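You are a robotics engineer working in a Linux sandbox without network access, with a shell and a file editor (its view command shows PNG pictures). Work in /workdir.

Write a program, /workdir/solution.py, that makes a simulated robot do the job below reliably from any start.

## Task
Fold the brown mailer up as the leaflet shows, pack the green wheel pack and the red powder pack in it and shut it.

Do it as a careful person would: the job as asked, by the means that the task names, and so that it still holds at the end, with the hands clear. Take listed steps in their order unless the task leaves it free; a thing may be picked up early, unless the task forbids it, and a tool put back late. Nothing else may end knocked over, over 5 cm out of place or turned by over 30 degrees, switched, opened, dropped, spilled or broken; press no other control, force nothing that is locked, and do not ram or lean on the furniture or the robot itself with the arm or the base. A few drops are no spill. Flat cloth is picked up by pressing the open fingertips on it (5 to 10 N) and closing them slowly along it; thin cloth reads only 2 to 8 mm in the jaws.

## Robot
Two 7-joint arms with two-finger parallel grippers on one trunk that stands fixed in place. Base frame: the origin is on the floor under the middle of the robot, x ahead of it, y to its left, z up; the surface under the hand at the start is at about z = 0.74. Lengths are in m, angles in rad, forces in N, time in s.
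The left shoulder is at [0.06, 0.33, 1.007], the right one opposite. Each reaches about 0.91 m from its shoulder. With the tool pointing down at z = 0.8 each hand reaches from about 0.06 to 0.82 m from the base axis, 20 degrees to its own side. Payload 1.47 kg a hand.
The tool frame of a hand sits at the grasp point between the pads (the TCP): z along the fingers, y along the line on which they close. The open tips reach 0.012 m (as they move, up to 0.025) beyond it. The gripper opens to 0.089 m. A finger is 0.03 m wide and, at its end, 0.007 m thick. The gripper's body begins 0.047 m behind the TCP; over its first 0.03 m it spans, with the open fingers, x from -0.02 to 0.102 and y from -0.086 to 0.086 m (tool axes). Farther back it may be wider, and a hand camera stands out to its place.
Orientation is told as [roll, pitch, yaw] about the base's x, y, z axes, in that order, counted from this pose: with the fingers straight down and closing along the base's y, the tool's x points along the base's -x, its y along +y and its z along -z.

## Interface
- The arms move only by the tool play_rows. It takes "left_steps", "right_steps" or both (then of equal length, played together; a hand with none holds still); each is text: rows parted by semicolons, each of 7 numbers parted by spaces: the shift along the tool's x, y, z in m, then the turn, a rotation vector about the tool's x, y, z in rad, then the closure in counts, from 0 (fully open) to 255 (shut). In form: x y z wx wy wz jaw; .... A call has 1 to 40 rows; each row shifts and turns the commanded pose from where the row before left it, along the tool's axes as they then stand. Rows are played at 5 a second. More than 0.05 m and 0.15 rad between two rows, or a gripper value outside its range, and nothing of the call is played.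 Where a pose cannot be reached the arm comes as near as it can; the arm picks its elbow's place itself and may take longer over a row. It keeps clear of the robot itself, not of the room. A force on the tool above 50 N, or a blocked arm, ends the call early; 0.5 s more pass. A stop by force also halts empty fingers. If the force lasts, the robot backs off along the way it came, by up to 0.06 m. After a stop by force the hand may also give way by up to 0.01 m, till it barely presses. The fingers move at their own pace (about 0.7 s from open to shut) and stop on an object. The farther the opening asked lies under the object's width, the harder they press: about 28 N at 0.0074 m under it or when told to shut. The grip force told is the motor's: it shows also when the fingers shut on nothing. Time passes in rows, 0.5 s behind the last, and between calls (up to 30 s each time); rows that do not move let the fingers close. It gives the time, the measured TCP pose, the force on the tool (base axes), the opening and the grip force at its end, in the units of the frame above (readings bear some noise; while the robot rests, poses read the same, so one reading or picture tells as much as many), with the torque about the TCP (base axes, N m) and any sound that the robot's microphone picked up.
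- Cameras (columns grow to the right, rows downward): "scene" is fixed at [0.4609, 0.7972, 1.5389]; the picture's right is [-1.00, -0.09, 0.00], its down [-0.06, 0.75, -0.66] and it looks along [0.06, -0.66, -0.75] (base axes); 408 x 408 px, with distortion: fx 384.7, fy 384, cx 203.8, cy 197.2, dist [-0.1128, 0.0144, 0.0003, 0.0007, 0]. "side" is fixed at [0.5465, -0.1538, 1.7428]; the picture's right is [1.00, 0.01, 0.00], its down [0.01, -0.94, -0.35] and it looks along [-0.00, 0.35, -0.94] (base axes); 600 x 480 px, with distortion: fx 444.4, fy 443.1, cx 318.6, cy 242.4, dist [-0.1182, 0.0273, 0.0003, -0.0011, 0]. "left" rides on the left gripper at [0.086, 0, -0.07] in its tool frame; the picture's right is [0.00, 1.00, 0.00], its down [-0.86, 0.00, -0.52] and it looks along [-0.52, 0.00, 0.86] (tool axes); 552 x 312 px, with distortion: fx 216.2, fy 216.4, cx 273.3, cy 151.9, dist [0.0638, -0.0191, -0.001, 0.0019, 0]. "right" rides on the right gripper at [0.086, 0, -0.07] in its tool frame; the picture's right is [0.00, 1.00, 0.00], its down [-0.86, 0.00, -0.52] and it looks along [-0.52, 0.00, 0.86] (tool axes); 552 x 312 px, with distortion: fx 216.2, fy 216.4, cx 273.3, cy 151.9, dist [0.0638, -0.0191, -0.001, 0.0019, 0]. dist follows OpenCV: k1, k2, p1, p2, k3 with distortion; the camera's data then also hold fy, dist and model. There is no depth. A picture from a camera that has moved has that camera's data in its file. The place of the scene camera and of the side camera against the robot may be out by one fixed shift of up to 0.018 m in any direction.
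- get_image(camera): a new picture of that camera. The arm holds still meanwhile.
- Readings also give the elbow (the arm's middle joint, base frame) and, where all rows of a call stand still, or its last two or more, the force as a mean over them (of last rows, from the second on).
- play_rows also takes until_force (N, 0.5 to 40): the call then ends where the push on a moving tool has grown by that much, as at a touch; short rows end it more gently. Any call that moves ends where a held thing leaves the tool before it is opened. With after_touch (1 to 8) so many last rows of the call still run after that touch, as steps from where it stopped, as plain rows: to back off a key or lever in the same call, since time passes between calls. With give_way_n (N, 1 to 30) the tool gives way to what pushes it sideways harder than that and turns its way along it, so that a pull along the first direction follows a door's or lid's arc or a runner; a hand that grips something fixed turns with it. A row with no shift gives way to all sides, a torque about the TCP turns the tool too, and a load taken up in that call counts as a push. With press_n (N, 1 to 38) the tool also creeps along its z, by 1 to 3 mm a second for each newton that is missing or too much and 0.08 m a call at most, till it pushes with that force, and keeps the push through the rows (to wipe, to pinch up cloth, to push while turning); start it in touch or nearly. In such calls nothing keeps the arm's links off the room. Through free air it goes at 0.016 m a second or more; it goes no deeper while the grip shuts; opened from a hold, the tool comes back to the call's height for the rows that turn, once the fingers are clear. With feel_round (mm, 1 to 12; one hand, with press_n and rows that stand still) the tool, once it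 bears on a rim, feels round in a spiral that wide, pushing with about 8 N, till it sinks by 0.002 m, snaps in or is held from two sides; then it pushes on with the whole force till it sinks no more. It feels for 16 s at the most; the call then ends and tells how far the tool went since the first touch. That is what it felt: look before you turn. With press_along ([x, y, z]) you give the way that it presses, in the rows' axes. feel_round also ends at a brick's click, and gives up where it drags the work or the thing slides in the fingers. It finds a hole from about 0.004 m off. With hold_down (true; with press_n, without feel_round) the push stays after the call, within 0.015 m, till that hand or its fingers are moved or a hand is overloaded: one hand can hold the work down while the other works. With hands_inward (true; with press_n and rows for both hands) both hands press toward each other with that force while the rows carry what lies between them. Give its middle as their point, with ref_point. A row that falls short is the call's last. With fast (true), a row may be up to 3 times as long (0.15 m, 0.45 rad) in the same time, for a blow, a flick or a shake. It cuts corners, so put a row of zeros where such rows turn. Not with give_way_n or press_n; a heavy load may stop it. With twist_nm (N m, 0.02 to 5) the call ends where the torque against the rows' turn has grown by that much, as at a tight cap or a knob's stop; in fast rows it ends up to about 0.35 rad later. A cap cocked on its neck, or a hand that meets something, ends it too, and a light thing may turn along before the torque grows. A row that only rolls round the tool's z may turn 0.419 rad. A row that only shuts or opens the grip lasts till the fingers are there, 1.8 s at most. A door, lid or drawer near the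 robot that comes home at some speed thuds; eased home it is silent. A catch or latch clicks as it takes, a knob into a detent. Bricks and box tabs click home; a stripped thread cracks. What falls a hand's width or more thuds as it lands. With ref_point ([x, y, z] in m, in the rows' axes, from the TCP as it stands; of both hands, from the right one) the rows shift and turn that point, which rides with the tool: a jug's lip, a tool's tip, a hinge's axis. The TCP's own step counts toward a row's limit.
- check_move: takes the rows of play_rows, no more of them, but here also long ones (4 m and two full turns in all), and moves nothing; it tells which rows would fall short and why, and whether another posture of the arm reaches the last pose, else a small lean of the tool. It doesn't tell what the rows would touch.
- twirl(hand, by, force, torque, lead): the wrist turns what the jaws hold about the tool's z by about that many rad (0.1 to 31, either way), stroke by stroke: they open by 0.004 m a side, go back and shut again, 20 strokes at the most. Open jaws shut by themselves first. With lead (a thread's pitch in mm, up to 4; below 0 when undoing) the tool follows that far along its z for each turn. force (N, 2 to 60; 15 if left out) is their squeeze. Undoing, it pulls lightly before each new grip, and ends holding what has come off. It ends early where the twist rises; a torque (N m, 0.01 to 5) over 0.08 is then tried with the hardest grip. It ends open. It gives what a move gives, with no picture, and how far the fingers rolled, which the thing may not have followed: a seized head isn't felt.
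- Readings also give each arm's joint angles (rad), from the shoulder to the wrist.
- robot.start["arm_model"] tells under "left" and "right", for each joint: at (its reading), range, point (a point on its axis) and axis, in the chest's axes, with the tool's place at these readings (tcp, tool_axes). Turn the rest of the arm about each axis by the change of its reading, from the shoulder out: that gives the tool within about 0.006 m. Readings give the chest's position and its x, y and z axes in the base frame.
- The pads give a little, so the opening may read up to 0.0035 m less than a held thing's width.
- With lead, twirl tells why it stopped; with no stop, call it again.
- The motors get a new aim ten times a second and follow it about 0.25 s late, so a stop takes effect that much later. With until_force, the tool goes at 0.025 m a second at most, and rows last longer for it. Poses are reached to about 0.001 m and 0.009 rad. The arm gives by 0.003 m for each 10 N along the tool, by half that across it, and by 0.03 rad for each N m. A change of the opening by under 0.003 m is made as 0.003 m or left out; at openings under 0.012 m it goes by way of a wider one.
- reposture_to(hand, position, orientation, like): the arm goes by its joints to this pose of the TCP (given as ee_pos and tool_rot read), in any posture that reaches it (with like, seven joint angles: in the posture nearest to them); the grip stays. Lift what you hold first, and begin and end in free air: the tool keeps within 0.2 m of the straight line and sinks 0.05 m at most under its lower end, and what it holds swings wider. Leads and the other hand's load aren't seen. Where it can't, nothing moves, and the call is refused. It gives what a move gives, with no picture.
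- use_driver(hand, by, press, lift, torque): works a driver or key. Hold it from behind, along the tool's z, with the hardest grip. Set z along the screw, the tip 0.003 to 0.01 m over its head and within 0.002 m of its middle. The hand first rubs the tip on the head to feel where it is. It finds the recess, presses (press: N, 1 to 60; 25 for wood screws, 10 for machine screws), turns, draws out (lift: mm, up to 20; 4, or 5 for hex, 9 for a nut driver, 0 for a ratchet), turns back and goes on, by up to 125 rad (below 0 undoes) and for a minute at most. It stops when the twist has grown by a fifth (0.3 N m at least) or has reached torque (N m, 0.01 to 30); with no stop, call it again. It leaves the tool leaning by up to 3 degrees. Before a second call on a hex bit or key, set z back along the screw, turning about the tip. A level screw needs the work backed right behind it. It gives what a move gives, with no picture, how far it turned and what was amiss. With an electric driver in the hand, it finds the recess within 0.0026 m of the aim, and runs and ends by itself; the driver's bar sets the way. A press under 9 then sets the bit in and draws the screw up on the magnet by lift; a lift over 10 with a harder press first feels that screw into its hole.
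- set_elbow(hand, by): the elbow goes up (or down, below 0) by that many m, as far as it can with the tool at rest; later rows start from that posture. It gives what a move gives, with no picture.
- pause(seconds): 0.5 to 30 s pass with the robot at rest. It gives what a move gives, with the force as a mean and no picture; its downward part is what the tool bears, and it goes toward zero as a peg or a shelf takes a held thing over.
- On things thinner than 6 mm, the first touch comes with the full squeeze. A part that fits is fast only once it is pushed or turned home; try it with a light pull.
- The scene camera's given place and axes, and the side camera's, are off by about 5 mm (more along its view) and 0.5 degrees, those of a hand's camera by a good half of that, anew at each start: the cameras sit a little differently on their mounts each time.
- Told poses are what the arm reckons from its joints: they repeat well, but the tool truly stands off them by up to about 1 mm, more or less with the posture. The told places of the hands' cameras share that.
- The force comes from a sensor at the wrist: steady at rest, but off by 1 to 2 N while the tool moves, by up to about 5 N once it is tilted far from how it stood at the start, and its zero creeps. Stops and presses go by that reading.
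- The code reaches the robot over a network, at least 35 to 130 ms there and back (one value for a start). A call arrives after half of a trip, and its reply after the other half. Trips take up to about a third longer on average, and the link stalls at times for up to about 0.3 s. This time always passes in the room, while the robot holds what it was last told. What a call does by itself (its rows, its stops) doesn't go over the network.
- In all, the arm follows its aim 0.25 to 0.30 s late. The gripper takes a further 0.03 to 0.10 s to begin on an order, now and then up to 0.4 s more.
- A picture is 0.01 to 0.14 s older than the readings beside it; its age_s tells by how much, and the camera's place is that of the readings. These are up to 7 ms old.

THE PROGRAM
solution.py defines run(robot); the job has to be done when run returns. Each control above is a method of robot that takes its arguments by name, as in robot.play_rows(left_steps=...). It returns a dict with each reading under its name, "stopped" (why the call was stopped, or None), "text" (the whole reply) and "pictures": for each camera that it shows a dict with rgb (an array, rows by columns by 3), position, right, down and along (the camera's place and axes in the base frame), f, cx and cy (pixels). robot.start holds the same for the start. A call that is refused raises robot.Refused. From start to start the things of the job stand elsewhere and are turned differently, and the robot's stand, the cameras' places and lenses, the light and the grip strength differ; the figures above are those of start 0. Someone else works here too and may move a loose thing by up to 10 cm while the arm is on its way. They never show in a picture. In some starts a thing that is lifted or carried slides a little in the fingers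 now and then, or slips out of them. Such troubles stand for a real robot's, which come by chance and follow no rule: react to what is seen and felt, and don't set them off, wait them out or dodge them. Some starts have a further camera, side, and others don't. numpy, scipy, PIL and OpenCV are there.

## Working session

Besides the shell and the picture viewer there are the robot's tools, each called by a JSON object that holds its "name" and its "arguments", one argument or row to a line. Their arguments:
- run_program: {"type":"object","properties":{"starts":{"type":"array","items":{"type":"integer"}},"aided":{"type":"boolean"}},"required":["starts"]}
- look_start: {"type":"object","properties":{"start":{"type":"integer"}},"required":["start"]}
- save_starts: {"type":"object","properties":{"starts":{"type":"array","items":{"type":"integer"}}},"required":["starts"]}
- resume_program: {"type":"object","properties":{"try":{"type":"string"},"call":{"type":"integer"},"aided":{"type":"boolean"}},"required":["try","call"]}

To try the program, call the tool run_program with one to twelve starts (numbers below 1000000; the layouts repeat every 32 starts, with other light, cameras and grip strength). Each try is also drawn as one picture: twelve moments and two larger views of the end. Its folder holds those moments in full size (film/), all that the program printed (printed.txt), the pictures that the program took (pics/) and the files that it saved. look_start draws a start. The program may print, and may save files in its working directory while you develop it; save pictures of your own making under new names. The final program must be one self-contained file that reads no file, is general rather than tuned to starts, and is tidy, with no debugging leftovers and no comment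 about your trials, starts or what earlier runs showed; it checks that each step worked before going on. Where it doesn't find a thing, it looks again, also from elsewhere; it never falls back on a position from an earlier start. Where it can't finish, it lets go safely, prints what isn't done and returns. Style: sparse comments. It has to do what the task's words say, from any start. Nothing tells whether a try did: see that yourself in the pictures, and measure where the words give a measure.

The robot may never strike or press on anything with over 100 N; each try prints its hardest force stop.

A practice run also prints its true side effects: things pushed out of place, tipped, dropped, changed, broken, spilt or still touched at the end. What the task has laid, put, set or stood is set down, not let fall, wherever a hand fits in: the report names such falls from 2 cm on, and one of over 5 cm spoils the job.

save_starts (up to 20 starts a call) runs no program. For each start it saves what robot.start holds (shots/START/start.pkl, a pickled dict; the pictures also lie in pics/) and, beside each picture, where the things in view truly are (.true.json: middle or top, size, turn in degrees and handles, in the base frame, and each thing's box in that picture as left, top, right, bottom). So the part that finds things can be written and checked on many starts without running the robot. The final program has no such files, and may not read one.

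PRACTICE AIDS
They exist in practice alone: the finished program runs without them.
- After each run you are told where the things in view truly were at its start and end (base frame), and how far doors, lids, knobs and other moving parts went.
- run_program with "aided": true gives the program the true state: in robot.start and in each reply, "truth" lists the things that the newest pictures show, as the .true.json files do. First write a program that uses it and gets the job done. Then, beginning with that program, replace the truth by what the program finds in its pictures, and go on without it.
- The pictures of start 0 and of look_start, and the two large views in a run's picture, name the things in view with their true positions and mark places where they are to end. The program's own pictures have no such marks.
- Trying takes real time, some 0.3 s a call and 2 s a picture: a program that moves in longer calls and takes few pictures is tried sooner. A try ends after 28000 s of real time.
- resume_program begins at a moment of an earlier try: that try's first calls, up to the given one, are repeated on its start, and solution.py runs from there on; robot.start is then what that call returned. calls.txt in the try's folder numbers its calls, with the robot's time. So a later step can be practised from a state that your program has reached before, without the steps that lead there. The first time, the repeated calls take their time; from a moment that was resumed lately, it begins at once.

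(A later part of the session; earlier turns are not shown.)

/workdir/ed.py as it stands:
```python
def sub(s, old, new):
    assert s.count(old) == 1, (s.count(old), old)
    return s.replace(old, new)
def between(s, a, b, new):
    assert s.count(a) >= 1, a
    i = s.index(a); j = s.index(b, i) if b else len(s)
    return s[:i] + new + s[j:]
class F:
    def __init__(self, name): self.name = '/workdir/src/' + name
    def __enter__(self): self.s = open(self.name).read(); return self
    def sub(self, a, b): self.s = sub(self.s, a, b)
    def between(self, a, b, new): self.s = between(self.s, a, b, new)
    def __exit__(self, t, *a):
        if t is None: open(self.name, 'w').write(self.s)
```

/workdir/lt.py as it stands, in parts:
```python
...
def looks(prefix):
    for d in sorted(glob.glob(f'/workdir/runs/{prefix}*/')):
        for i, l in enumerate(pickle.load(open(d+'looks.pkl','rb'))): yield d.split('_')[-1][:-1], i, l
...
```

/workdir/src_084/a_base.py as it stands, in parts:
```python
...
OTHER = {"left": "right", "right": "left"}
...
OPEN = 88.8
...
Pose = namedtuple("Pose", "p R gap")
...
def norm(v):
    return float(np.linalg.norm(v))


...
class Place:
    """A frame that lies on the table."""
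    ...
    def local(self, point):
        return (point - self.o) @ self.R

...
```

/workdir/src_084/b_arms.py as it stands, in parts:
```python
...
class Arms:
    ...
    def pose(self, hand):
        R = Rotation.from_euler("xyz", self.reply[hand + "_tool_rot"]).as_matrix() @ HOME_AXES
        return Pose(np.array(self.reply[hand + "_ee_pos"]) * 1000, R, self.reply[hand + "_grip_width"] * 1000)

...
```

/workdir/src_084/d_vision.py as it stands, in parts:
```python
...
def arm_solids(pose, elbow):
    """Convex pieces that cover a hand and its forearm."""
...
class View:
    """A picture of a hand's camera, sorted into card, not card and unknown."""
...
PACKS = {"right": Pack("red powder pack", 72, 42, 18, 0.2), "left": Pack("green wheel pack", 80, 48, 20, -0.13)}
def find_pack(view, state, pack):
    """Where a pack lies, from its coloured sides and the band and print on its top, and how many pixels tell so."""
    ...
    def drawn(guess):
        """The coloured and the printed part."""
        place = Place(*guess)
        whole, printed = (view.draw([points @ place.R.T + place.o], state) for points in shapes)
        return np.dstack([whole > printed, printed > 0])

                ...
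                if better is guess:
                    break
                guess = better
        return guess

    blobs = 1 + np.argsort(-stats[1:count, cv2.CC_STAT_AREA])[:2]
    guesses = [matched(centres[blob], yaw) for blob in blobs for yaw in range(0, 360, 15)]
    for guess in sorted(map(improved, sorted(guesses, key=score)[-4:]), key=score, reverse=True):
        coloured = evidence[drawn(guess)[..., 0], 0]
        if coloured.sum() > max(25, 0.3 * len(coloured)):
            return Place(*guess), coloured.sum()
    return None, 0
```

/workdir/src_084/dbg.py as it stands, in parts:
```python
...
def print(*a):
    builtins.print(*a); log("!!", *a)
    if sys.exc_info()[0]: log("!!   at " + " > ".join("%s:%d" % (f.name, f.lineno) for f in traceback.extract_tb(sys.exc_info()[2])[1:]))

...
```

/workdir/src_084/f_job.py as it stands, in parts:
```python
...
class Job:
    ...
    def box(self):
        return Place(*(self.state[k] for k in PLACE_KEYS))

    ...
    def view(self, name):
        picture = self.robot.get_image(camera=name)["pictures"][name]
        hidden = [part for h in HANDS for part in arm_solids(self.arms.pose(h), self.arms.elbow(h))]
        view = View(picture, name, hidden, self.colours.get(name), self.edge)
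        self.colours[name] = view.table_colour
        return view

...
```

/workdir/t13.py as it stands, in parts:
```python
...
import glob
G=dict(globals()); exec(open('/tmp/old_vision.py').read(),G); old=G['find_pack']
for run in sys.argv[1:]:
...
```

```bash
cd /workdir && ls runs/085_start81/pics/*.png | tail -40 | xargs -n1 basename | tr '\n' ' '; echo; ls runs/085_start77/pics/*.png | tail -50 | xargs -n1 basename | tr '\n' ' '; echo; sed -n 225,290p runs/085_start81/calls.txt | tr '\n' ';'; cat mont.py; cat rl.py; cat src/dbg.py dbg.py 2>/dev/null | head -120
```

```text
296_left.png 299_left.png 307_right.png 319_right.png 324_left.png 325_right.png 327_left.png 328_right.png 331_right.png 334_left.png 336_left.png 338_left.png 340_left.png 346_left.png 347_right.png 349_left.png 353_left.png 354_right.png 356_left.png 362_left.png 363_right.png 365_left.png 369_left.png 370_right.png 372_left.png 377_left.png 378_right.png 380_left.png 385_left.png 386_right.png 388_left.png 393_left.png 394_right.png 396_left.png 400_left.png 401_right.png 403_left.png 409_left.png 410_right.png 412_left.png 
184_right.png 192_right.png 193_right.png 204_right.png 206_left.png 207_right.png 214_right.png 216_right.png 238_left.png 239_right.png 247_left.png 258_left.png 275_left.png 276_right.png 278_left.png 281_right.png 285_right.png 292_left.png 304_left.png 307_right.png 310_left.png 313_left.png 320_right.png 332_right.png 337_left.png 338_right.png 340_left.png 341_right.png 344_right.png 346_left.png 347_right.png 350_left.png 354_left.png 355_right.png 356_left.png 357_right.png 359_right.png 367_right.png 370_left.png 371_right.png 373_left.png 380_left.png 391_left.png 401_left.png 402_right.png 411_left.png 421_left.png 422_right.png 424_left.png 425_right.png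 
225 550.3 s play_rows;226 556.7 s reposture_to;227 556.8 s get_image;228 564.0 s reposture_to;229 565.3 s play_rows;230 565.4 s get_image;231 567.8 s play_rows;232 569.6 s play_rows;233 571.3 s play_rows;234 572.3 s play_rows;235 573.3 s play_rows;236 578.9 s reposture_to;237 579.0 s get_image;238 581.2 s play_rows;239 585.1 s play_rows;240 587.1 s play_rows;241 588.6 s play_rows;242 590.0 s play_rows;243 591.3 s play_rows;244 594.0 s reposture_to;245 600.1 s reposture_to;246 602.3 s play_rows;247 603.8 s play_rows;248 603.9 s get_image;249 606.2 s play_rows;250 607.6 s play_rows;251 607.7 s get_image;252 609.3 s play_rows;253 611.6 s reposture_to;254 611.7 s get_image;255 616.0 s reposture_to;256 617.2 s play_rows;257 617.3 s get_image;258 619.0 s play_rows;259 620.8 s play_rows;260 622.4 s play_rows;261 623.4 s play_rows;262 624.5 s play_rows;263 629.4 s reposture_to;264 629.5 s get_image;265 631.6 s play_rows;266 635.6 s play_rows;267 637.7 s play_rows;268 639.2 s play_rows;269 640.6 s play_rows;270 641.7 s play_rows;271 643.8 s reposture_to;272 649.8 s reposture_to;273 651.3 s play_rows;274 652.8 s play_rows;275 652.9 s get_image;276 655.2 s play_rows;277 656.1 s play_rows;278 657.0 s play_rows;279 658.8 s play_rows;280 658.9 s get_image;281 659.2 s get_image;282 660.9 s play_rows;283 661.0 s get_image;284 661.2 s get_image;285 662.5 s play_rows;286 664.5 s play_rows;287 664.6 s get_image;288 667.8 s play_rows;289 670.1 s reposture_to;290 670.2 s get_image;import sys
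from PIL import Image, ImageDraw
# usage: mont.py out cols width files...
out,cols,w=sys.argv[1],int(sys.argv[2]),int(sys.argv[3])
ims=[]
for f in sys.argv[4:]:
    crop=None
    if '@' in f:
        f,c=f.split('@'); crop=tuple(int(x) for x in c.split(','))
    im=Image.open(f).convert('RGB')
    if crop: im=im.crop(crop)
    im=im.resize((w,int(im.height*w/im.width)),Image.LANCZOS)
    ImageDraw.Draw(im).text((4,4),f.split('/')[-1][:-4],fill=(255,0,0))
    ims.append(im)
rows=[ims[i:i+cols] for i in range(0,len(ims),cols)]
H=sum(max(i.height for i in r) for r in rows)
W=Image.new('RGB',(w*cols,H)); y=0
for r in rows:
    for k,i in enumerate(r): W.paste(i,(k*w,y))
    y+=max(i.height for i in r)
W.save(out)
# replay all looks of runs: rl.py srcdir run...
import sys, glob, pickle, time
from collections import defaultdict
for f in ('a_base','b_arms','c_model','d_vision','e_paths','f_job'): exec(open(f'/workdir/{sys.argv[1]}/{f}.py').read())
src=open('/workdir/src/dbg.py').read(); exec(src[src.index('NAMES = {'):src.index('class Spy')])
def mk(r): return View(r['pic'], r['hand'], r['hidden'], r["colour"], r.get("edge", 397))
class J(Job):
    def __init__(s, state): s.state=state; s.hands=[]
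for run in sys.argv[2:]:
    L=pickle.load(open(f'/workdir/runs/{run}/looks.pkl','rb')); rows=[]
    for i,l in enumerate(L):
        views=[mk(r) for r in l['views']]; T=true_state(l['views'][-1]['truth']); ch=l['args'].get('changed') or {}
        if not T: continue
        j=J(defaultdict(float,l['before']))
        try: j.match(views, ch)
        except Trouble as t: print(run,i,'FAIL',t, agreement(views,j.state)); continue
        e=j.box.local(vec(T['x'],T['y'],TABLE)); sh,c=agreement(views,j.state)
        bad=' '.join('%s%.0f/%.0f'%(short(k),j.state[k],T[k]) for k in PANELS if k in T and (k in ch or k in('front','back')) and abs(j.state[k]-T[k])>(4 if k in ('front','back') else 9))
        rows.append((abs(e[0]),abs(e[1]),abs(wrap(j.state['yaw']-T['yaw'])),sh,c, *(abs(j.state[k]-T[k]) if k in T and T[k]>60 else np.nan for k in ('front','back'))))
        if bad or max(abs(e[:2]))>2.5 or sh<.6 or c<40: print('  ',run,i,'ag%.2f/%d e(%.1f %.1f %.1f)'%(sh,c,*-e[:2],wrap(j.state['yaw']-T['yaw'])),bad)
    rows=np.array(rows); print(run,'mean',np.round(np.nanmean(rows,0),2),'min share %.2f count %d'%(rows[:,3].min(),rows[:,4].min()),flush=True)


# ================================================================ debug tail (development only)
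import builtins, os, pickle, sys, time, traceback
np.set_printoptions(precision=1, suppress=True, linewidth=220)
_log = open("log.txt", "w") if os.path.exists(".link") else None
def log(*a):
    builtins.print(*a, file=_log, flush=True)
def print(*a):
    builtins.print(*a); log("!!", *a)
    if sys.exc_info()[0]: log("!!   at " + " > ".join("%s:%d" % (f.name, f.lineno) for f in traceback.extract_tb(sys.exc_info()[2])[1:]))

NAMES = {"front wall": "front", "back wall": "back", "lid": "lid", "tuck flap": "tuck"}
for _h in HANDS:
    NAMES.update({f"{_h} front ear": (_h, "front ear"), f"{_h} back ear": (_h, "back ear"), f"{_h} outer wall": (_h, "outer"),
                  f"{_h} wall top": (_h, "top"), f"{_h} inner wall": (_h, "inner"), f"{_h} lid wing": (_h, "wing")})
def short(k):
    return k[0].upper() if isinstance(k, str) else k[0][0] + "".join(w[0] for w in k[1].split())

def true_state(things):
    T = {t["name"].replace("brown mailer ", ""): t for t in things}
    if "brown mailer" not in T: return {}
    m = T["brown mailer"]; out = {NAMES[k]: t["now"] for k, t in T.items() if k in NAMES}
    pts = [((0, 0), m["centre"][:2])]
    for k, t in T.items():
        k = NAMES.get(k)
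        if k in ("front", "back") or k and k[1] == "outer": pts.append((PANELS[k].crease[:2], t["pivot"][:2]))
        elif k and k[1] in ("top", "inner") and t["pivot"][2] < .7425: pts.append((PANELS[k].crease[:2], t["pivot"][:2]))
    a, b = np.array([p[0] for p in pts], float), np.array([p[1] for p in pts]) * 1000
    da, db = a - a.mean(0), b - b.mean(0); w = 80. ** 2
    yaw = np.degrees(np.arctan2((da[:, 0] * db[:, 1] - da[:, 1] * db[:, 0]).sum() + w * sn(m["yaw"]), (da * db).sum() + w * cs(m["yaw"])))
    o = b.mean(0) - rot(UP, yaw)[:2, :2] @ a.mean(0)
    if "lid" in T and "back" not in out:
        d = Place(*o, yaw).local(np.array(T["lid"]["pivot"]) * 1000); out["back"] = np.degrees(np.arctan2(d[2] - 1.5, d[1] - 54))
    return dict(out, x=o[0], y=o[1], yaw=yaw, tilt=m["tilt"])

class Spy:
    """counts calls, keeps the newest truth"""
    def __init__(self, robot, calls=0):
        self.r, self.calls, self.start, self.Refused = robot, calls, robot.start, robot.Refused
        self.things = robot.start.get("truth", []); self.reply = robot.start; self.pics = []
    def __getattr__(self, name):
        def call(**k):
            self.calls += 1
            try: r = getattr(self.r, name)(**k)
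            except self.r.Refused as e: log("  REFUSED", name, str(e)[:300]); raise
            self.reply = r; self.things = r.get("truth", self.things)
            extra = [l[:160] for l in r["text"].split("\n") if not l.startswith(("t:", "left_", "right_", "chest", "stops so far", "hardest press", "picture", "left joints", "right joints")) and "as much as was asked" not in l and l.strip()]
            if extra and name != "get_image": log("  >> c%d" % self.calls, extra)
            if name == "get_image": self.pics.append((self.calls, k["camera"], r))
            return r
        return call


def tips(job, hands=None):
    out = ""
    for h in hands or job.hands:
        out += " %s%s F%s" % (h.name[0], tip_of(h.pose()), h.mirror @ job.box.R.T @ job.arms.force(h.name))
        if .5 < h.opening() < 87: out += " w%.1f" % h.opening()
        if h.name == "right": out += " E%d J%d/%d" % (job.arms.elbow("right")[1], *57.3 * np.array(job.arms.reply["right_joint angles"][5:7]))
    return out

def true_text(spy, job):
    T = true_state(spy.things)
    if not T: return "-"
    e = job.box.local(vec(T["x"], T["y"], TABLE))
    return "e(%.1f %.1f %.1f)%s " % (-e[0], -e[1], wrap(job.state["yaw"] - T["yaw"]), " TILT%d" % T["tilt"] if T["tilt"] > 1 else "") + " ".join(
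        "%s%.0f" % (short(k), T[k]) for k in PANELS if k in T and abs(T[k]) > 1.5)

def pack_text(spy, job):
    return " ".join("%s%s y%.0f%s" % (t["name"][0], job.box.local(np.array(t["centre"]) * 1000), wrap(t["yaw"] - job.box.yaw), " TILT%d" % t["tilt"] if t["tilt"] > 2 else "") for t in spy.things if "pack" in t["name"])

ALL_VIEWS = []
def instrument(job, spy, looks):
    job.all = []; survey = job.survey; finder = globals()["find_pack"]
    def survey2():
        try: survey()
        finally: log(" S c%d edge%d %s | %s | %s" % (spy.calls, job.edge, " ".join("%.2f/%d" % agreement([v], job.state) for v in job.all), true_text(spy, job), pack_text(spy, job)))
    def finder2(view, state, pack):
        place, score = finder(view, state, pack); T = [t for t in view.record["truth"] or [] if t["name"] == pack.name]
        if T and (place or view.p[2] < 930): log(" P c%d %s %s true(%.0f %.0f %.0f y%.0f t%.0f)" % (view.record["call"], pack.name[0], "e(%.0f %.0f %.0f) s%d" % (*(place.o - 1000 * np.array(T[0]["centre"]))[:2], wrap(place.yaw - T[0]["yaw"]), score) if place else "none", *1000 * np.array(T[0]["centre"]), T[0]["yaw"], T[0]["tilt"]))
        return place, score
    job.survey = survey2; globals()["find_pack"] = finder2
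    look, view, play = job.match, job.view, job.arms.play
    def view2(name):
        v = view(name); c, _, r = spy.pics[-1]
        v.record = dict(call=c, hand=name, pic=r["pictures"][name], truth=r.get("truth"), colour=v.table_colour, edge=job.edge,
                        hidden=[p for h in HANDS for p in arm_solids(job.arms.pose(h), job.arms.elbow(h))])
        v.record["state"] = dict(job.state); ALL_VIEWS.append(v.record); job.all.append(v); del job.all[:-8]
        return v
    def look2(views, changed):
        before = job.state.copy(); k = dict(changed=changed)
        try: return look(views, changed)
        finally:
            T = true_state(spy.things)
            looks.append(dict(before=dict(before), after=dict(job.state), views=[v.record for v in views], args=k))
            est = " ".join("%s%.0f%s" % (short(n), job.state[n], "/%.0f" % T[n] if n in T else "") for n in PANELS
                           if n in (k.get("changed") or {}) or (n in T and abs(job.state[n] - T[n]) > 4) or (n in ("front", "back") and job.state[n] > 5))
            log(" L%d c%d t%.0f %s ag%.2f/%d at(%.0f %.0f %.0f) %s | %s" % (len(looks) - 1, spy.calls, job.arms.reply["t"], "".join(v.hand[0] for v in views), *agreement(views, job.state),
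                job.state["x"], job.state["y"], job.state["yaw"], true_text(spy, job).split(")")[0] + ")" + (" TILT" if T.get("tilt", 0) > 1 else ""), est))
    def play2(ways, *a, **k):
        try: return play(ways, *a, **k)
        finally: log("   . c%d t%.0f n%d%s%s | %s" % (spy.calls, job.arms.reply["t"], max(len(w) for w in ways.values()), " STOP" if job.arms.reply["stopped"] else "", tips(job), true_text(spy, job)))
    swing = job.arms.swing
    def swing2(hand, *a, **k):
        try: return swing(hand, *a, **k)
        finally:
            if hand == "right": log("   . c%d t%.0f swing%s" % (spy.calls, job.arms.reply["t"], tips(job, [job.right])))
    job.arms.swing = swing2
    job.seen = []; job.match, job.view, job.arms.play = look2, view2, play2

def snapshot(job):
    return dict(edge=job.edge, site=(*job.site.o[:2], job.site.yaw), clicks=job.arms.clicks, state=dict(job.state), colours=job.colours, packs={h: p and (*p.o[:2], p.yaw) for h, p in job.packs.items()}, aim={h: tuple(a) for h, a in job.arms.aim.items()},
                holding=[next((k for k, v in globals().items() if k.startswith("HOLD_") and v is h.holding), h.holding) for h in job.hands], reply={k: v for k, v in job.arms.reply.items() if k != "pictures"})

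def debug_run(robot, resume=None, last=99, retry=False):
    """resume: (run folder, step index)"""
    first = 0; spy = Spy(robot); start = robot.start
    if resume:
        first = resume[1]; saved = pickle.load(open(f"/workdir/runs/{resume[0]}/job{first}.pkl", "rb"))
```

```bash
cd /workdir && P=runs/085_start81/pics; Q=runs/085_start77/pics; python mont.py /tmp/m.png 2 700 $P/307_right.png $P/319_right.png $P/331_right.png $P/340_left.png $Q/332_right.png $Q/344_right.png; cat $P/319_right.json; sed -n 120,200p src/dbg.py; cat b.sh x.sh
```

```text
{"position": [0.4722, -0.2208, 1.0181], "right": [-0.9997, -0.0218, -0.0024], "down": [-0.0193, 0.8169, 0.5765], "along": [-0.0106, 0.5764, -0.8171], "f": 216.2, "cx": 273.3, "cy": 151.9, "fy": 216.4, "dist": [0.0638, -0.0191, -0.001, 0.0019, 0], "model": "radial", "age_s": 0.029}        first = resume[1]; saved = pickle.load(open(f"/workdir/runs/{resume[0]}/job{first}.pkl", "rb"))
        start = spy.start = saved["start"]; spy.calls = saved["calls"]
    job = Job(spy); looks = []
    if resume:
        job.state.update(saved["state"]); job.colours = saved["colours"]; job.packs = {h: p and Place(*p) for h, p in saved["packs"].items()}
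        job.arms.aim = {h: Pose(*a) for h, a in saved["aim"].items()}; job.arms.reply = saved["reply"]; job.arms.clicks = saved.get("clicks", 0)
        job.edge, job.site = saved.get("edge", 397), Place(*saved.get("site", (480, 0, -90)))
        for h, k in zip(job.hands, saved["holding"]): h.holding = globals().get(k, k) if k else None
    instrument(job, spy, looks); summary = "done"
    try:
        for i, (name, step, folds) in list(enumerate(job.plan()))[first:last + 1]:
            pickle.dump(dict(snapshot(job), start={k: v for k, v in start.items() if k != "pictures"}, calls=spy.calls), open(f"job{i}.pkl", "wb"))
            log("== %d %s c%d t%.0f %s" % (i, name, spy.calls, job.arms.reply["t"], pack_text(spy, job)))
            if not retry: step()
            elif not job.do(name, step, folds): raise Trouble("given up")
        pickle.dump(dict(snapshot(job), start={k: v for k, v in start.items() if k != "pictures"}, calls=spy.calls), open(f"job{i + 1}.pkl", "wb"))
    except Exception as e:
        summary = "FAIL %d %s: %s" % (i, name, str(e)[:200])
        log("".join(traceback.format_tb(e.__traceback__)[1:-1]) if isinstance(e, Trouble) else traceback.format_exc())
        spy.get_image(camera="scene")
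    log("== END c%d t%.0f %s | %s %s" % (spy.calls, job.arms.reply["t"], summary, true_text(spy, job), pack_text(spy, job)))
    pickle.dump(looks, open("looks.pkl", "wb")); pickle.dump([r for r in ALL_VIEWS if not any(r is v for l in looks for v in l["views"])], open("views.pkl", "wb"))


def mid(robot, run, index, call, body, gaps=None):
    """runs body(job) from any call of a run, with the place taken from the truth"""
    def step(job):
        job.robot.calls = call; job.arms.reply = robot.start
        job.arms.aim = {h: job.arms.pose(h) for h in HANDS}
        for h, g in (gaps or {}).items(): job.arms.aim[h] = job.arms.aim[h]._replace(gap=g)
        job.state.update({k: v for k, v in true_state(robot.start["truth"]).items() if k != "tilt"})
        body(job)
    plan = Job.plan
    Job.plan = lambda job: (plan(job) + [None] * 3)[:index] + [("experiment", lambda: step(job), None)]
    debug_run(robot, resume=(run, index))

def note(job, tag, *keys):
    T = true_state(job.robot.things)
    log("T %s c%d%s | %s" % (tag, job.robot.calls, tips(job), " ".join("%s%.1f" % (short(k), T[k]) for k in PANELS if k in T and short(k) in keys)))
#!/bin/bash
# b.sh "args of debug_run"
cd /workdir; cat src/[a-g]_*.py src/dbg.py > solution.py; printf "\n\ndef run(robot):\n    debug_run(robot, $1)\n" >> solution.py; python3 -c "import solution"
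#!/bin/bash
# x.sh file : src + dbg + experiment file (defines run)
cd /workdir; cat src/[a-g]_*.py src/dbg.py $1 > solution.py; python3 -c "import solution"
```

View /tmp/m.png

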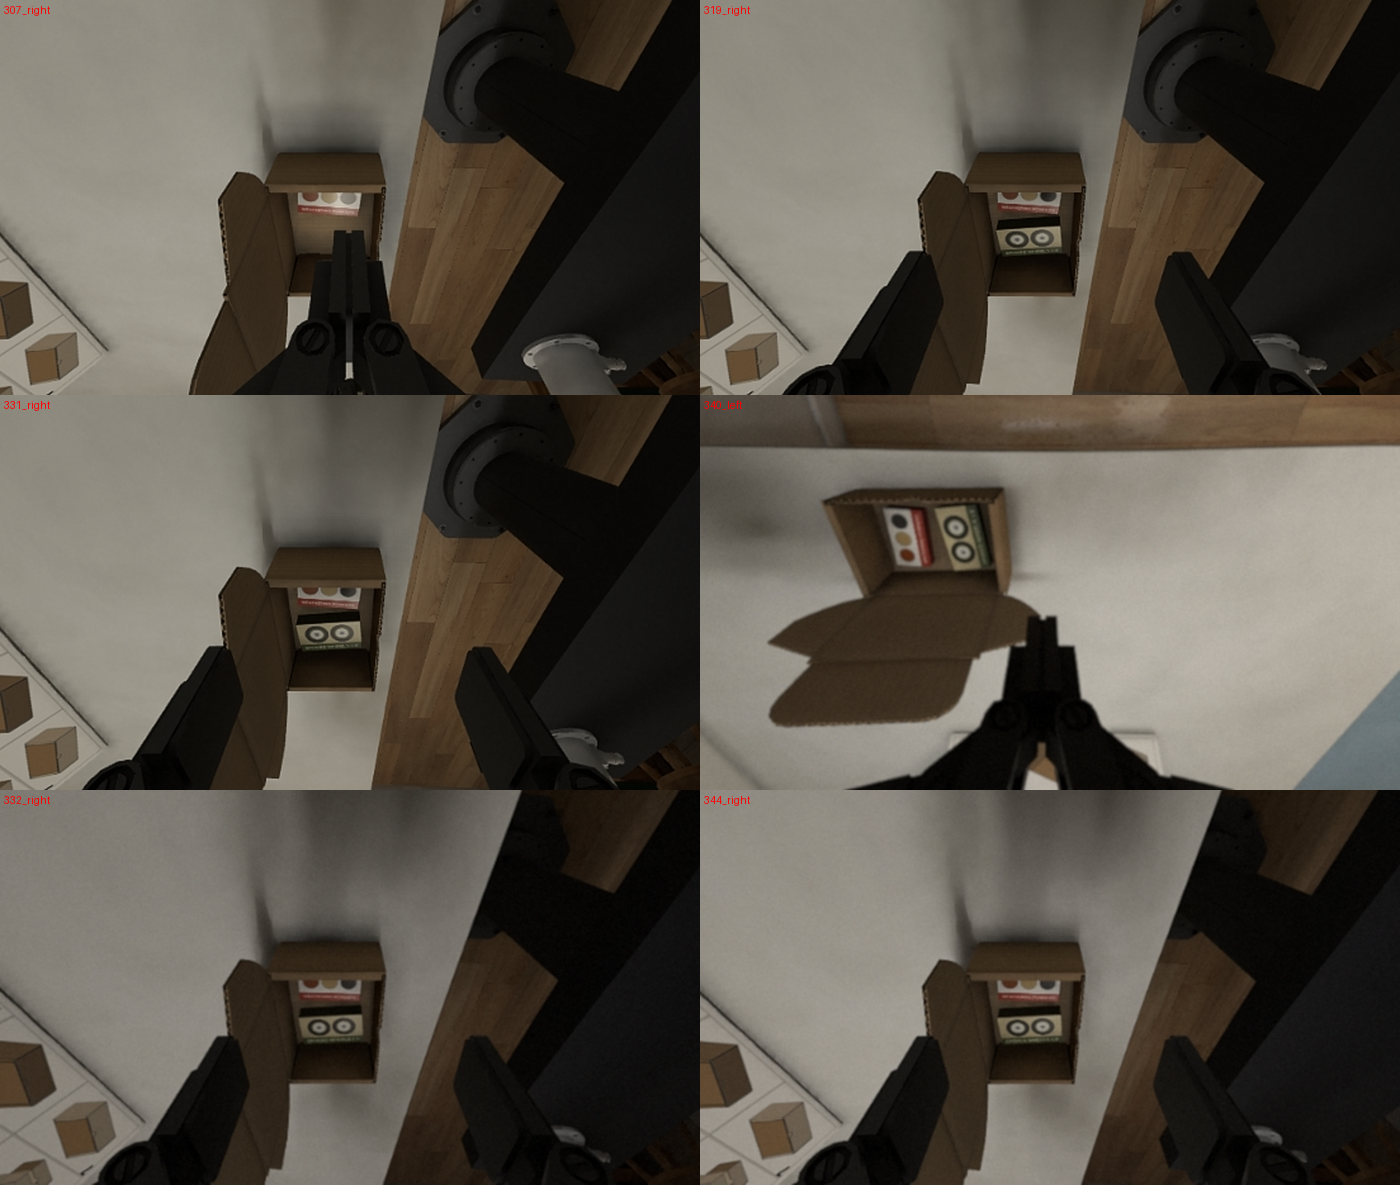

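```bash
cd /workdir && ls runs | tail -60 | tr '\n' ' '; ls runs/084_start74; cat > pk.py <<'EOF'
# test is_packed on clean-run pictures: pk.py srcdir runs...
import sys, glob, json, pickle, os
from PIL import Image
for f in ('a_base','b_arms','c_model','d_vision','e_paths','f_job'): exec(open(f'/workdir/{sys.argv[1]}/{f}.py').read())
def load(png):
    pic=json.load(open(png[:-4]+'.json')); pic['rgb']=np.array(Image.open(png).convert('RGB')); return pic
CAM_R=np.array([[0,1,0],[-0.857,0,-0.515],[-0.515,0,0.857]]).T
def pose_of(pic,gap):
    Rc=np.column_stack([pic[a] for a in ('right','down','along')]); R=Rotation.from_matrix(Rc@CAM_R.T).as_matrix()
    return Pose(np.array(pic['position'])*1000-R@(86,0,-70),R,gap)
def mkview(png,gap,colour=None,edge=400):
    pic=load(png); pose=pose_of(pic,gap); hand='left' if 'left' in png else 'right'
    return View(pic,hand,arm_solids(pose,pose.p-600*pose.R[:,2]),colour,edge)
if __name__=='__main__':
    for png in sys.argv[2:]:
        v=mkview(png,OPEN)
        for name,pack in PACKS.items():
            p,s=find_pack(v,defaultdict(float),pack); print(png[-30:],pack.name,p and (p.o.round(0),round(p.yaw)),round(s))
EOF
python pk.py src runs/085_start81/pics/{319,331}_right.png runs/085_start77/pics/{332,344}_right.png
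```

```text
078_start2 078_start7 078_start8 078_start9 079_start33 079_start35 079_start36 079_start37 079_start38 079_start48 079_start50 079_start51 079_start52 079_start53 079_start54 079_start55 080_start18 080_start36 080_start50 080_start54 080_start56 080_start57 080_start58 080_start59 080_start60 080_start61 080_start62 080_start63 081_start54 082_start54 083_start18 083_start50 083_start64 083_start65 083_start66 083_start67 083_start68 083_start69 083_start70 083_start71 083_start72 083_start73 084_start18 084_start50 084_start74 084_start75 084_start76 084_start82 085_start114 085_start77 085_start78 085_start79 085_start80 085_start81 085_start83 085_start84 085_start85 085_start86 085_start87 085_start88 calls.txt
film
film.png
job0.pkl
job1.pkl
job10.pkl
job11.pkl
job12.pkl
job13.pkl
job14.pkl
job15.pkl
job16.pkl
job17.pkl
job18.pkl
job2.pkl
job3.pkl
job4.pkl
job5.pkl
job6.pkl
job7.pkl
job8.pkl
job9.pkl
log.txt
looks.pkl
pics
printed.txt
solution.py
views.pkl
085_start81/pics/319_right.png red powder pack (array([491.,  20., 740.]), 354) 185
085_start81/pics/319_right.png green wheel pack None 0
085_start81/pics/331_right.png red powder pack (array([492.,  20., 740.]), 354) 177
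085_start81/pics/331_right.png green wheel pack None 0
085_start77/pics/332_right.png red powder pack (array([486.,  19., 740.]), 4) 232
085_start77/pics/332_right.png green wheel pack None 0
085_start77/pics/344_right.png red powder pack (array([494.,  13., 740.]), 349) 190
085_start77/pics/344_right.png green wheel pack (array([484.,  42., 740.]), 189) 219
```

```bash
cd /workdir && cat > pk2.py <<'EOF'
import sys; sys.argv=[sys.argv[0],'src']
exec(open('pk.py').read().split("if __name__")[0])
ims=[]
for png in ['runs/085_start81/pics/319_right.png','runs/085_start77/pics/332_right.png','runs/085_start77/pics/344_right.png']:
    v=mkview(png,OPEN); rgb=load(png)['rgb']; sl=np.s_[140:230,215:305]
    col=v.hue/PACKS['left'].hue
    ims.append(np.hstack([np.clip(rgb[sl]*2.,0,255),np.dstack([v.free[sl]*255]*3),np.dstack([np.clip(col[sl]*128,0,255)]*3),np.dstack([v.card[sl]*255]*3)]))
    print(v.table_colour, rgb[165:205:2,260].tolist())
Image.fromarray(np.uint8(np.vstack(ims))).resize((1440,1080),Image.NEAREST).save('/tmp/m.png')
EOF
python pk2.py
```

```text
[0.02830595 0.08448955] [[129, 88, 79], [84, 52, 42], [54, 43, 31], [55, 49, 39], [10, 7, 1], [11, 8, 3], [13, 11, 5], [30, 26, 11], [140, 131, 104], [139, 130, 102], [127, 118, 97], [106, 99, 82], [118, 111, 95], [138, 129, 106], [126, 116, 88], [120, 113, 88], [46, 45, 26], [74, 74, 57], [18, 17, 6], [12, 8, 4]]
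[0.03483851 0.06677365] [[88, 47, 40], [58, 39, 29], [52, 42, 32], [24, 18, 12], [8, 5, 1], [10, 8, 3], [24, 21, 11], [115, 107, 86], [124, 114, 89], [123, 113, 91], [98, 90, 75], [81, 76, 63], [86, 77, 64], [111, 102, 81], [108, 100, 76], [58, 54, 34], [73, 73, 55], [34, 33, 20], [16, 10, 3], [15, 9, 5]]
[0.03433332 0.06565955] [[111, 67, 57], [74, 51, 39], [60, 48, 37], [34, 27, 18], [10, 7, 1], [12, 9, 2], [19, 13, 4], [119, 110, 89], [145, 133, 106], [141, 131, 104], [127, 119, 98], [115, 107, 91], [126, 117, 98], [131, 120, 95], [124, 114, 88], [73, 69, 47], [93, 92, 71], [52, 50, 33], [18, 13, 5], [19, 13, 6]]
```

View /tmp/m.png

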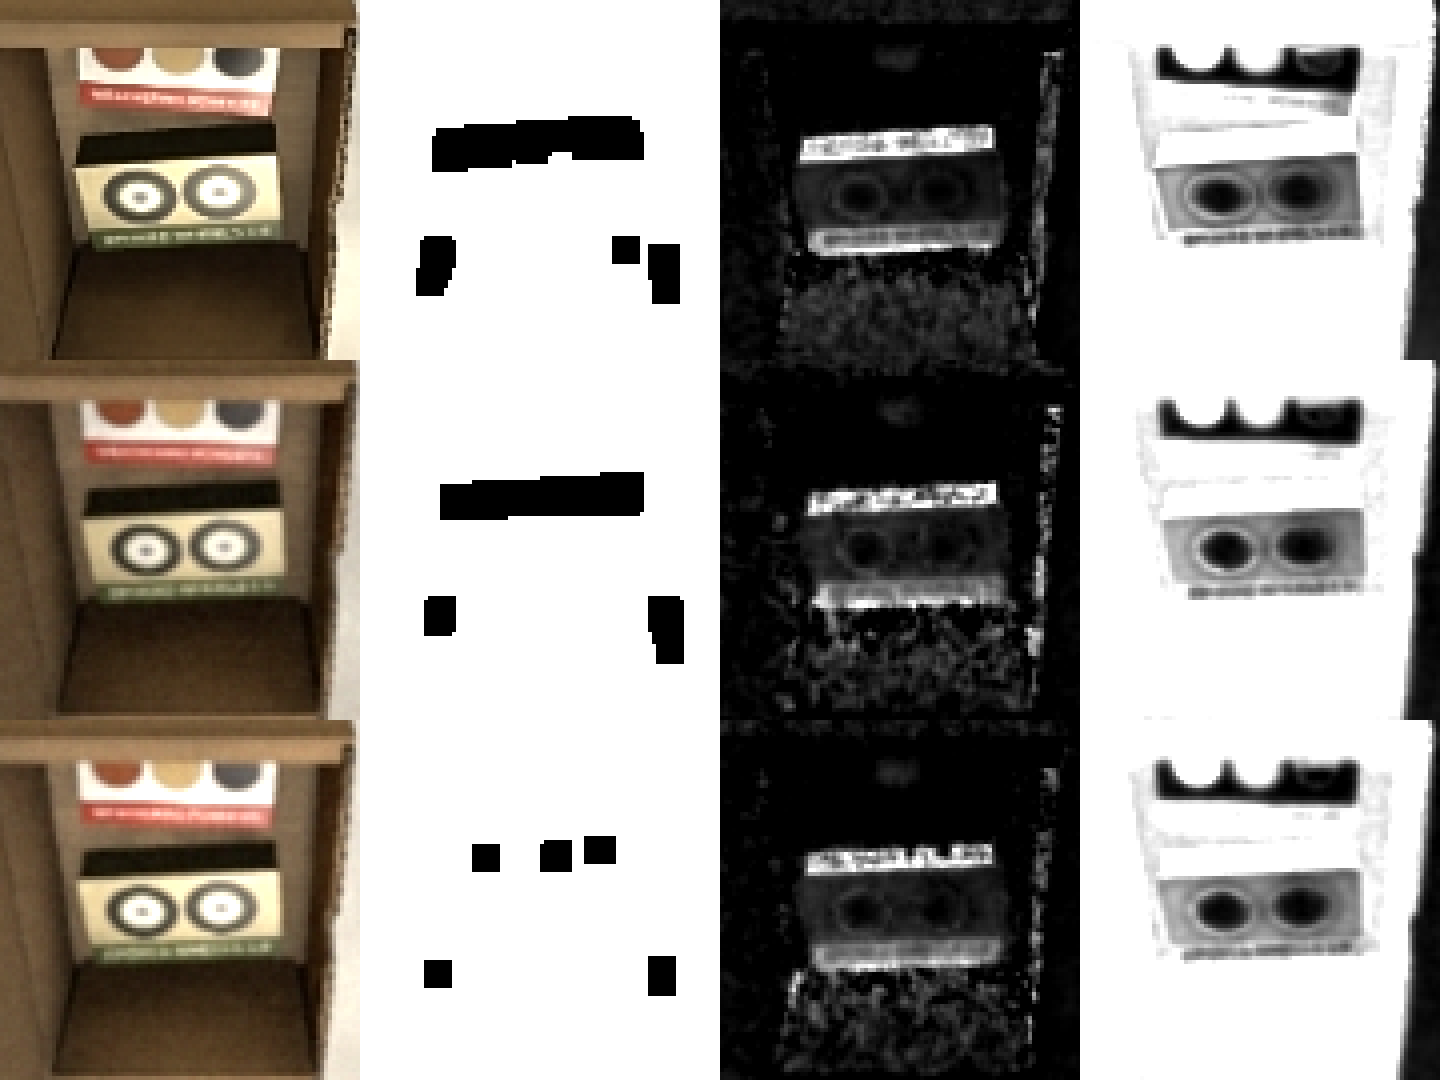

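```bash
cd /workdir && python - <<'EOF'
from ed import F
with F('d_vision.py') as f:
    f.sub("coloured = evidence[drawn(guess)[..., 0], 0]","coloured = evidence[drawn(guess)[..., 0] & view.free, 0]")
EOF
cat > pk3.py <<'EOF'
# pk3.py srcdir runs... : find_pack on the logged views in which the program looks for a pack
import sys, pickle
for f in ('a_base','b_arms','c_model','d_vision','e_paths','f_job'): exec(open(f'/workdir/{sys.argv[1]}/{f}.py').read())
def mk(r): return View(r['pic'], r['hand'], r['hidden'], r["colour"], r.get("edge", 397))
for run in sys.argv[2:]:
    try:
        L=pickle.load(open(f'runs/{run}/looks.pkl','rb')); a=pickle.load(open(f'runs/{run}/job11.pkl','rb'))['calls']; b=pickle.load(open(f'runs/{run}/job13.pkl','rb'))['calls']
    except Exception as e: continue
    out=[]
    for l in L:
        r=l['views'][0]
        if len(l['views'])==1 and a<r['call']<=b:
            name=OTHER[r['hand']]; pack=PACKS[name]; st=defaultdict(float,l['after']); box=Place(st['x'],st['y'],st['yaw'])
            p,s=find_pack(mk(r),st,pack); T=[t for t in r['truth'] if t['name']==pack.name]
            inside=lambda o: bool(np.all(abs(box.local(o)[:2])<(62,32)))
            t=bool(T) and inside(np.array(T[0]['centre'])*1000) and T[0]['centre'][2]<.77
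            g=bool(p) and inside(p.o)
            if t or g: out.append('%s%s s%d %s'%(pack.name[0],'' if t==g else ' WRONG(%s)'%t,s,'e%.0f'%norm((p.o-1000*np.array(T[0]['centre']))[:2]) if p and T else ''))
    print(run,' | '.join(out),flush=True)
EOF
R=$(ls runs | grep -E '^(080|083|084)_'); (python pk3.py src $R > /tmp/new.txt &  python pk3.py src_084 $R > /tmp/old.txt; wait); paste /tmp/old.txt /tmp/new.txt | column -t -s$'\t'; python pk.py src runs/085_start81/pics/{319,331}_right.png runs/085_start77/pics/{332,344}_right.png
```

```text
085_start81/pics/319_right.png red powder pack (array([491.,  20., 740.]), 354) 185
085_start81/pics/319_right.png green wheel pack (array([488.,  43., 740.]), 186) 126
085_start81/pics/331_right.png red powder pack (array([492.,  20., 740.]), 354) 177
085_start81/pics/331_right.png green wheel pack (array([487.,  43., 740.]), 185) 127
085_start77/pics/332_right.png red powder pack (array([486.,  19., 740.]), 4) 232
085_start77/pics/332_right.png green wheel pack (array([486.,  41., 740.]), 185) 171
085_start77/pics/344_right.png red powder pack (array([494.,  13., 740.]), 349) 190
085_start77/pics/344_right.png green wheel pack (array([484.,  42., 740.]), 189) 219bash: column: command not found
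```

```bash
cd /workdir && paste /tmp/old.txt <(cut -d' ' -f2- /tmp/new.txt)
```

```text
080_start18 r s449 e7 | g s377 e7	r s449 e7 | g s377 e7
080_start36 r s499 e9 | g s511 e7	r s499 e9 | g s511 e7
080_start54 r s531 e8 | g s321 e8	r s531 e8 | g s321 e8
080_start56 r s414 e6 | g s404 e7	r s414 e6 | g s404 e7
080_start57 r s517 e8 | g s489 e7	r s517 e8 | g s489 e7
080_start58 r s511 e8 | g s458 e6	r s511 e8 | g s458 e6
080_start59 r s522 e6 | g s385 e8	r s522 e6 | g s385 e8
080_start60 r s465 e6 | g s499 e8	r s465 e6 | g s499 e8
080_start61 r s524 e7 | g s360 e7	r s524 e7 | g s360 e7
080_start62 r s468 e7 | g s419 e7	r s468 e7 | g s419 e7
080_start63 r s446 e6 | g s455 e8	r s446 e6 | g s455 e8
083_start18 r s447 e7 | g s455 e8	r s447 e7 | g s455 e8
083_start50 r s456 e5 | g s478 e9	r s456 e5 | g s478 e9
083_start64 r s507 e8 | g s320 e8	r s507 e8 | g s320 e8
083_start65 r s451 e7 | g s298 e8	r s451 e7 | g s298 e8
083_start66 r s443 e6 | g s323 e9	r s443 e6 | g s323 e9
083_start67 r s361 e8 | g s436 e7	r s361 e8 | g s436 e7
083_start68 r s514 e9 | g s375 e6	r s514 e9 | g s375 e6
083_start69 r s422 e6 | g s448 e9	r s422 e6 | g s448 e9
083_start70 r s441 e4 | g s503 e9	r s441 e4 | g s503 e9
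083_start71 r s469 e7 | g s347 e7	r s469 e7 | g s347 e7
083_start72 r s452 e6 | g s421 e10	r s452 e6 | g s421 e10
083_start73 r s412 e6 | r WRONG(True) s0  | g s291 e10	r s412 e6 | r WRONG(True) s0  | g s291 e10
084_start18 r s532 e8 | g s422 e7	r s532 e8 | g s422 e7
084_start50 r s456 e6 | g s458 e8	r s456 e6 | g s458 e8
084_start74 r s410 e5 | g s430 e8	r s410 e5 | g s430 e8
084_start75 r s442 e8 | g s306 e7	r s442 e8 | g s306 e7
084_start76 r s503 e7 | g s521 e8	r s503 e7 | g s521 e8
084_start82 r s411 e7 | g s489 e9	r s411 e7 | g s489 e9
```

```bash
cd /workdir && cat runs/085_start114/calls.txt | sed -n 100,175p | tr '\n' ';'; echo; ls runs/085_start114/pics/*.png | xargs -n1 basename | tr '\n' ' ' | cut -c1-900; echo; sed -n 245,330p runs/085_start84/calls.txt | tr '\n' ';'; ls runs/085_start84/pics/*.png | xargs -n1 basename | tail -60| tr '\n' ' '; grep -n "== [3-7]" runs/084_start18/log.txt
```

```text
100 226.2 s play_rows;101 227.1 s play_rows;102 228.7 s reposture_to;103 231.1 s reposture_to;104 232.6 s play_rows;105 232.7 s get_image;106 233.9 s play_rows;107 235.8 s play_rows;108 237.8 s reposture_to;109 239.5 s play_rows;110 241.6 s play_rows;111 243.1 s play_rows;112 243.9 s play_rows;113 246.3 s play_rows;114 247.8 s play_rows;115 249.5 s play_rows;116 249.6 s get_image;117 249.8 s get_image;118 251.5 s play_rows;119 251.6 s get_image;120 251.8 s get_image;121 253.1 s play_rows;122 255.2 s reposture_to;123 256.9 s play_rows;124 258.9 s play_rows;125 260.9 s play_rows;126 262.4 s play_rows;127 263.9 s play_rows;128 265.3 s play_rows;129 265.4 s get_image;130 267.8 s reposture_to;131 274.4 s play_rows;132 285.1 s pause;133 287.1 s play_rows;134 289.7 s play_rows;135 291.9 s reposture_to;136 292.0 s get_image;137 292.2 s get_image;138 293.7 s reposture_to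;139 300.5 s play_rows;140 311.1 s pause;141 313.0 s play_rows;142 314.0 s play_rows;143 315.7 s play_rows;144 315.8 s get_image;145 318.9 s play_rows;146 320.9 s reposture_to;147 322.5 s play_rows;148 324.5 s play_rows;149 326.5 s play_rows;150 328.0 s play_rows;151 329.4 s play_rows;152 330.9 s play_rows;153 331.0 s get_image;154 333.3 s reposture_to;155 339.9 s play_rows;156 350.6 s pause;157 352.4 s play_rows;158 354.4 s play_rows;159 356.6 s reposture_to;160 356.7 s get_image;161 356.9 s get_image;162 358.5 s reposture_to;163 365.1 s play_rows;164 375.8 s pause;165 377.6 s play_rows;166 378.7 s play_rows;167 380.3 s play_rows;168 380.4 s get_image;169 380.6 s get_image;170 383.6 s reposture_to;171 385.1 s play_rows;172 386.5 s play_rows;173 388.2 s play_rows;174 392.5 s play_rows;175 395.1 s play_rows;
000_left.png 000_right.png 000_scene.png 000_side.png 006_left.png 007_right.png 009_left.png 010_right.png 013_left.png 014_right.png 016_left.png 017_right.png 020_left.png 021_right.png 025_left.png 026_right.png 030_left.png 031_right.png 042_left.png 043_right.png 047_left.png 048_right.png 059_left.png 060_right.png 072_right.png 085_left.png 086_right.png 088_left.png 089_right.png 099_right.png 112_left.png 130_right.png 143_left.png 144_right.png 146_left.png 147_right.png 157_left.png 165_left.png 166_left.png 174_left.png 184_right.png 192_right.png 193_right.png 202_right.png 203_right.png 214_right.png 216_left.png 217_right.png 224_right.png 246_left.png 247_right.png 255_left.png 266_left.png 282_left.png 283_right.png 285_left.png 288_right.png 291_right.png 298_left.png 310_left.png 313_right.png 316_left.png 320_left.png 327_right.png 339_right.png 341_left.png 342_righ

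245 590.7 s play_rows;246 590.8 s get_image;247 592.5 s play_rows;248 594.3 s play_rows;249 596.0 s play_rows;250 596.8 s play_rows;251 598.0 s play_rows;252 603.2 s reposture_to;253 603.3 s get_image;254 605.4 s play_rows;255 609.3 s play_rows;256 611.4 s play_rows;257 612.8 s play_rows;258 614.3 s play_rows;259 615.3 s play_rows;260 617.3 s reposture_to;261 623.3 s reposture_to;262 624.8 s play_rows;263 626.3 s play_rows;264 626.4 s get_image;265 628.6 s play_rows;266 630.0 s play_rows;267 630.1 s get_image;268 632.3 s play_rows;269 635.0 s reposture_to;270 635.1 s get_image;271 639.3 s reposture_to;272 640.5 s play_rows;273 640.6 s get_image;274 643.3 s play_rows;275 645.1 s play_rows;276 646.9 s play_rows;277 647.7 s play_rows;278 648.8 s play_rows;279 652.2 s reposture_to;280 653.1 s play_rows;281 654.1 s play_rows;282 655.0 s play_rows;283 656.2 s reposture_to;284 660.1 s reposture_to;285 661.6 s play_rows;286 663.3 s play_rows;287 663.4 s get_image;288 663.5 s get_image;289 665.3 s play_rows;290 665.4 s get_image;291 665.6 s get_image;292 666.9 s play_rows;293 668.6 s play_rows;294 668.7 s get_image;295 671.2 s play_rows;296 673.2 s reposture_to;297 673.3 s get_image;298 676.0 s reposture_to;299 677.2 s play_rows;300 677.3 s get_image;301 679.5 s play_rows;302 681.3 s play_rows;303 682.9 s play_rows;304 683.8 s play_rows;305 684.8 s play_rows;306 690.2 s reposture_to;307 690.3 s get_image;308 692.5 s play_rows;309 696.4 s play_rows;310 698.3 s play_rows;311 699.8 s play_rows;312 701.2 s play_rows;313 702.3 s play_rows;314 704.3 s reposture_to;315 710.4 s reposture_to;316 711.8 s play_rows;317 713.3 s play_rows;318 713.4 s get_image;319 716.0 s play_rows;320 716.1 s get_image;321 716.3 s get_image;322 720.5 s play_rows;323 720.5 s get_image;324 723.3 s play_rows;325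 726.0 s play_rows;326 727.5 s play_rows;327 727.6 s get_image;328 727.8 s get_image;329 728.0 s get_image;330 728.1 s get_image;136_right.png 148_left.png 156_left.png 157_left.png 165_left.png 175_right.png 183_right.png 184_right.png 192_right.png 193_right.png 204_right.png 206_left.png 207_right.png 214_right.png 235_left.png 236_right.png 244_left.png 255_left.png 271_left.png 272_right.png 274_left.png 277_right.png 280_right.png 284_right.png 287_right.png 294_left.png 306_left.png 309_right.png 312_left.png 315_left.png 330_left.png 331_right.png 333_left.png 334_right.png 337_right.png 340_left.png 343_left.png 351_right.png 362_right.png 364_left.png 365_right.png 368_left.png 372_left.png 373_right.png 374_left.png 375_right.png 377_right.png 384_right.png 388_left.png 389_right.png 391_left.png 398_left.png 409_left.png 419_left.png 420_right.png 429_left.png 438_left.png 439_right.png 442_left.png 443_right.png 88:== 3 fold the left back ear c105 t224 g[-288.4  206.6   10. ] y127 r[277.5 143.4   9. ] y70
104:== 4 fold the left front ear c122 t265 g[-287.6  211.7   10. ] y126 r[277.6 142.5   9. ] y69
111:== 5 fold the right back ear c130 t288 g[-288.   211.6   10. ] y126 r[277.3 143.2   9. ] y69
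126:== 6 fold the right front ear c146 t327 g[-287.7  208.5   10. ] y126 r[277.7 141.3   9. ] y69
134:== 7 raise the right side c154 t351 g[-287.5  209.    10. ] y126 r[277.8 140.9   9. ] y69
```

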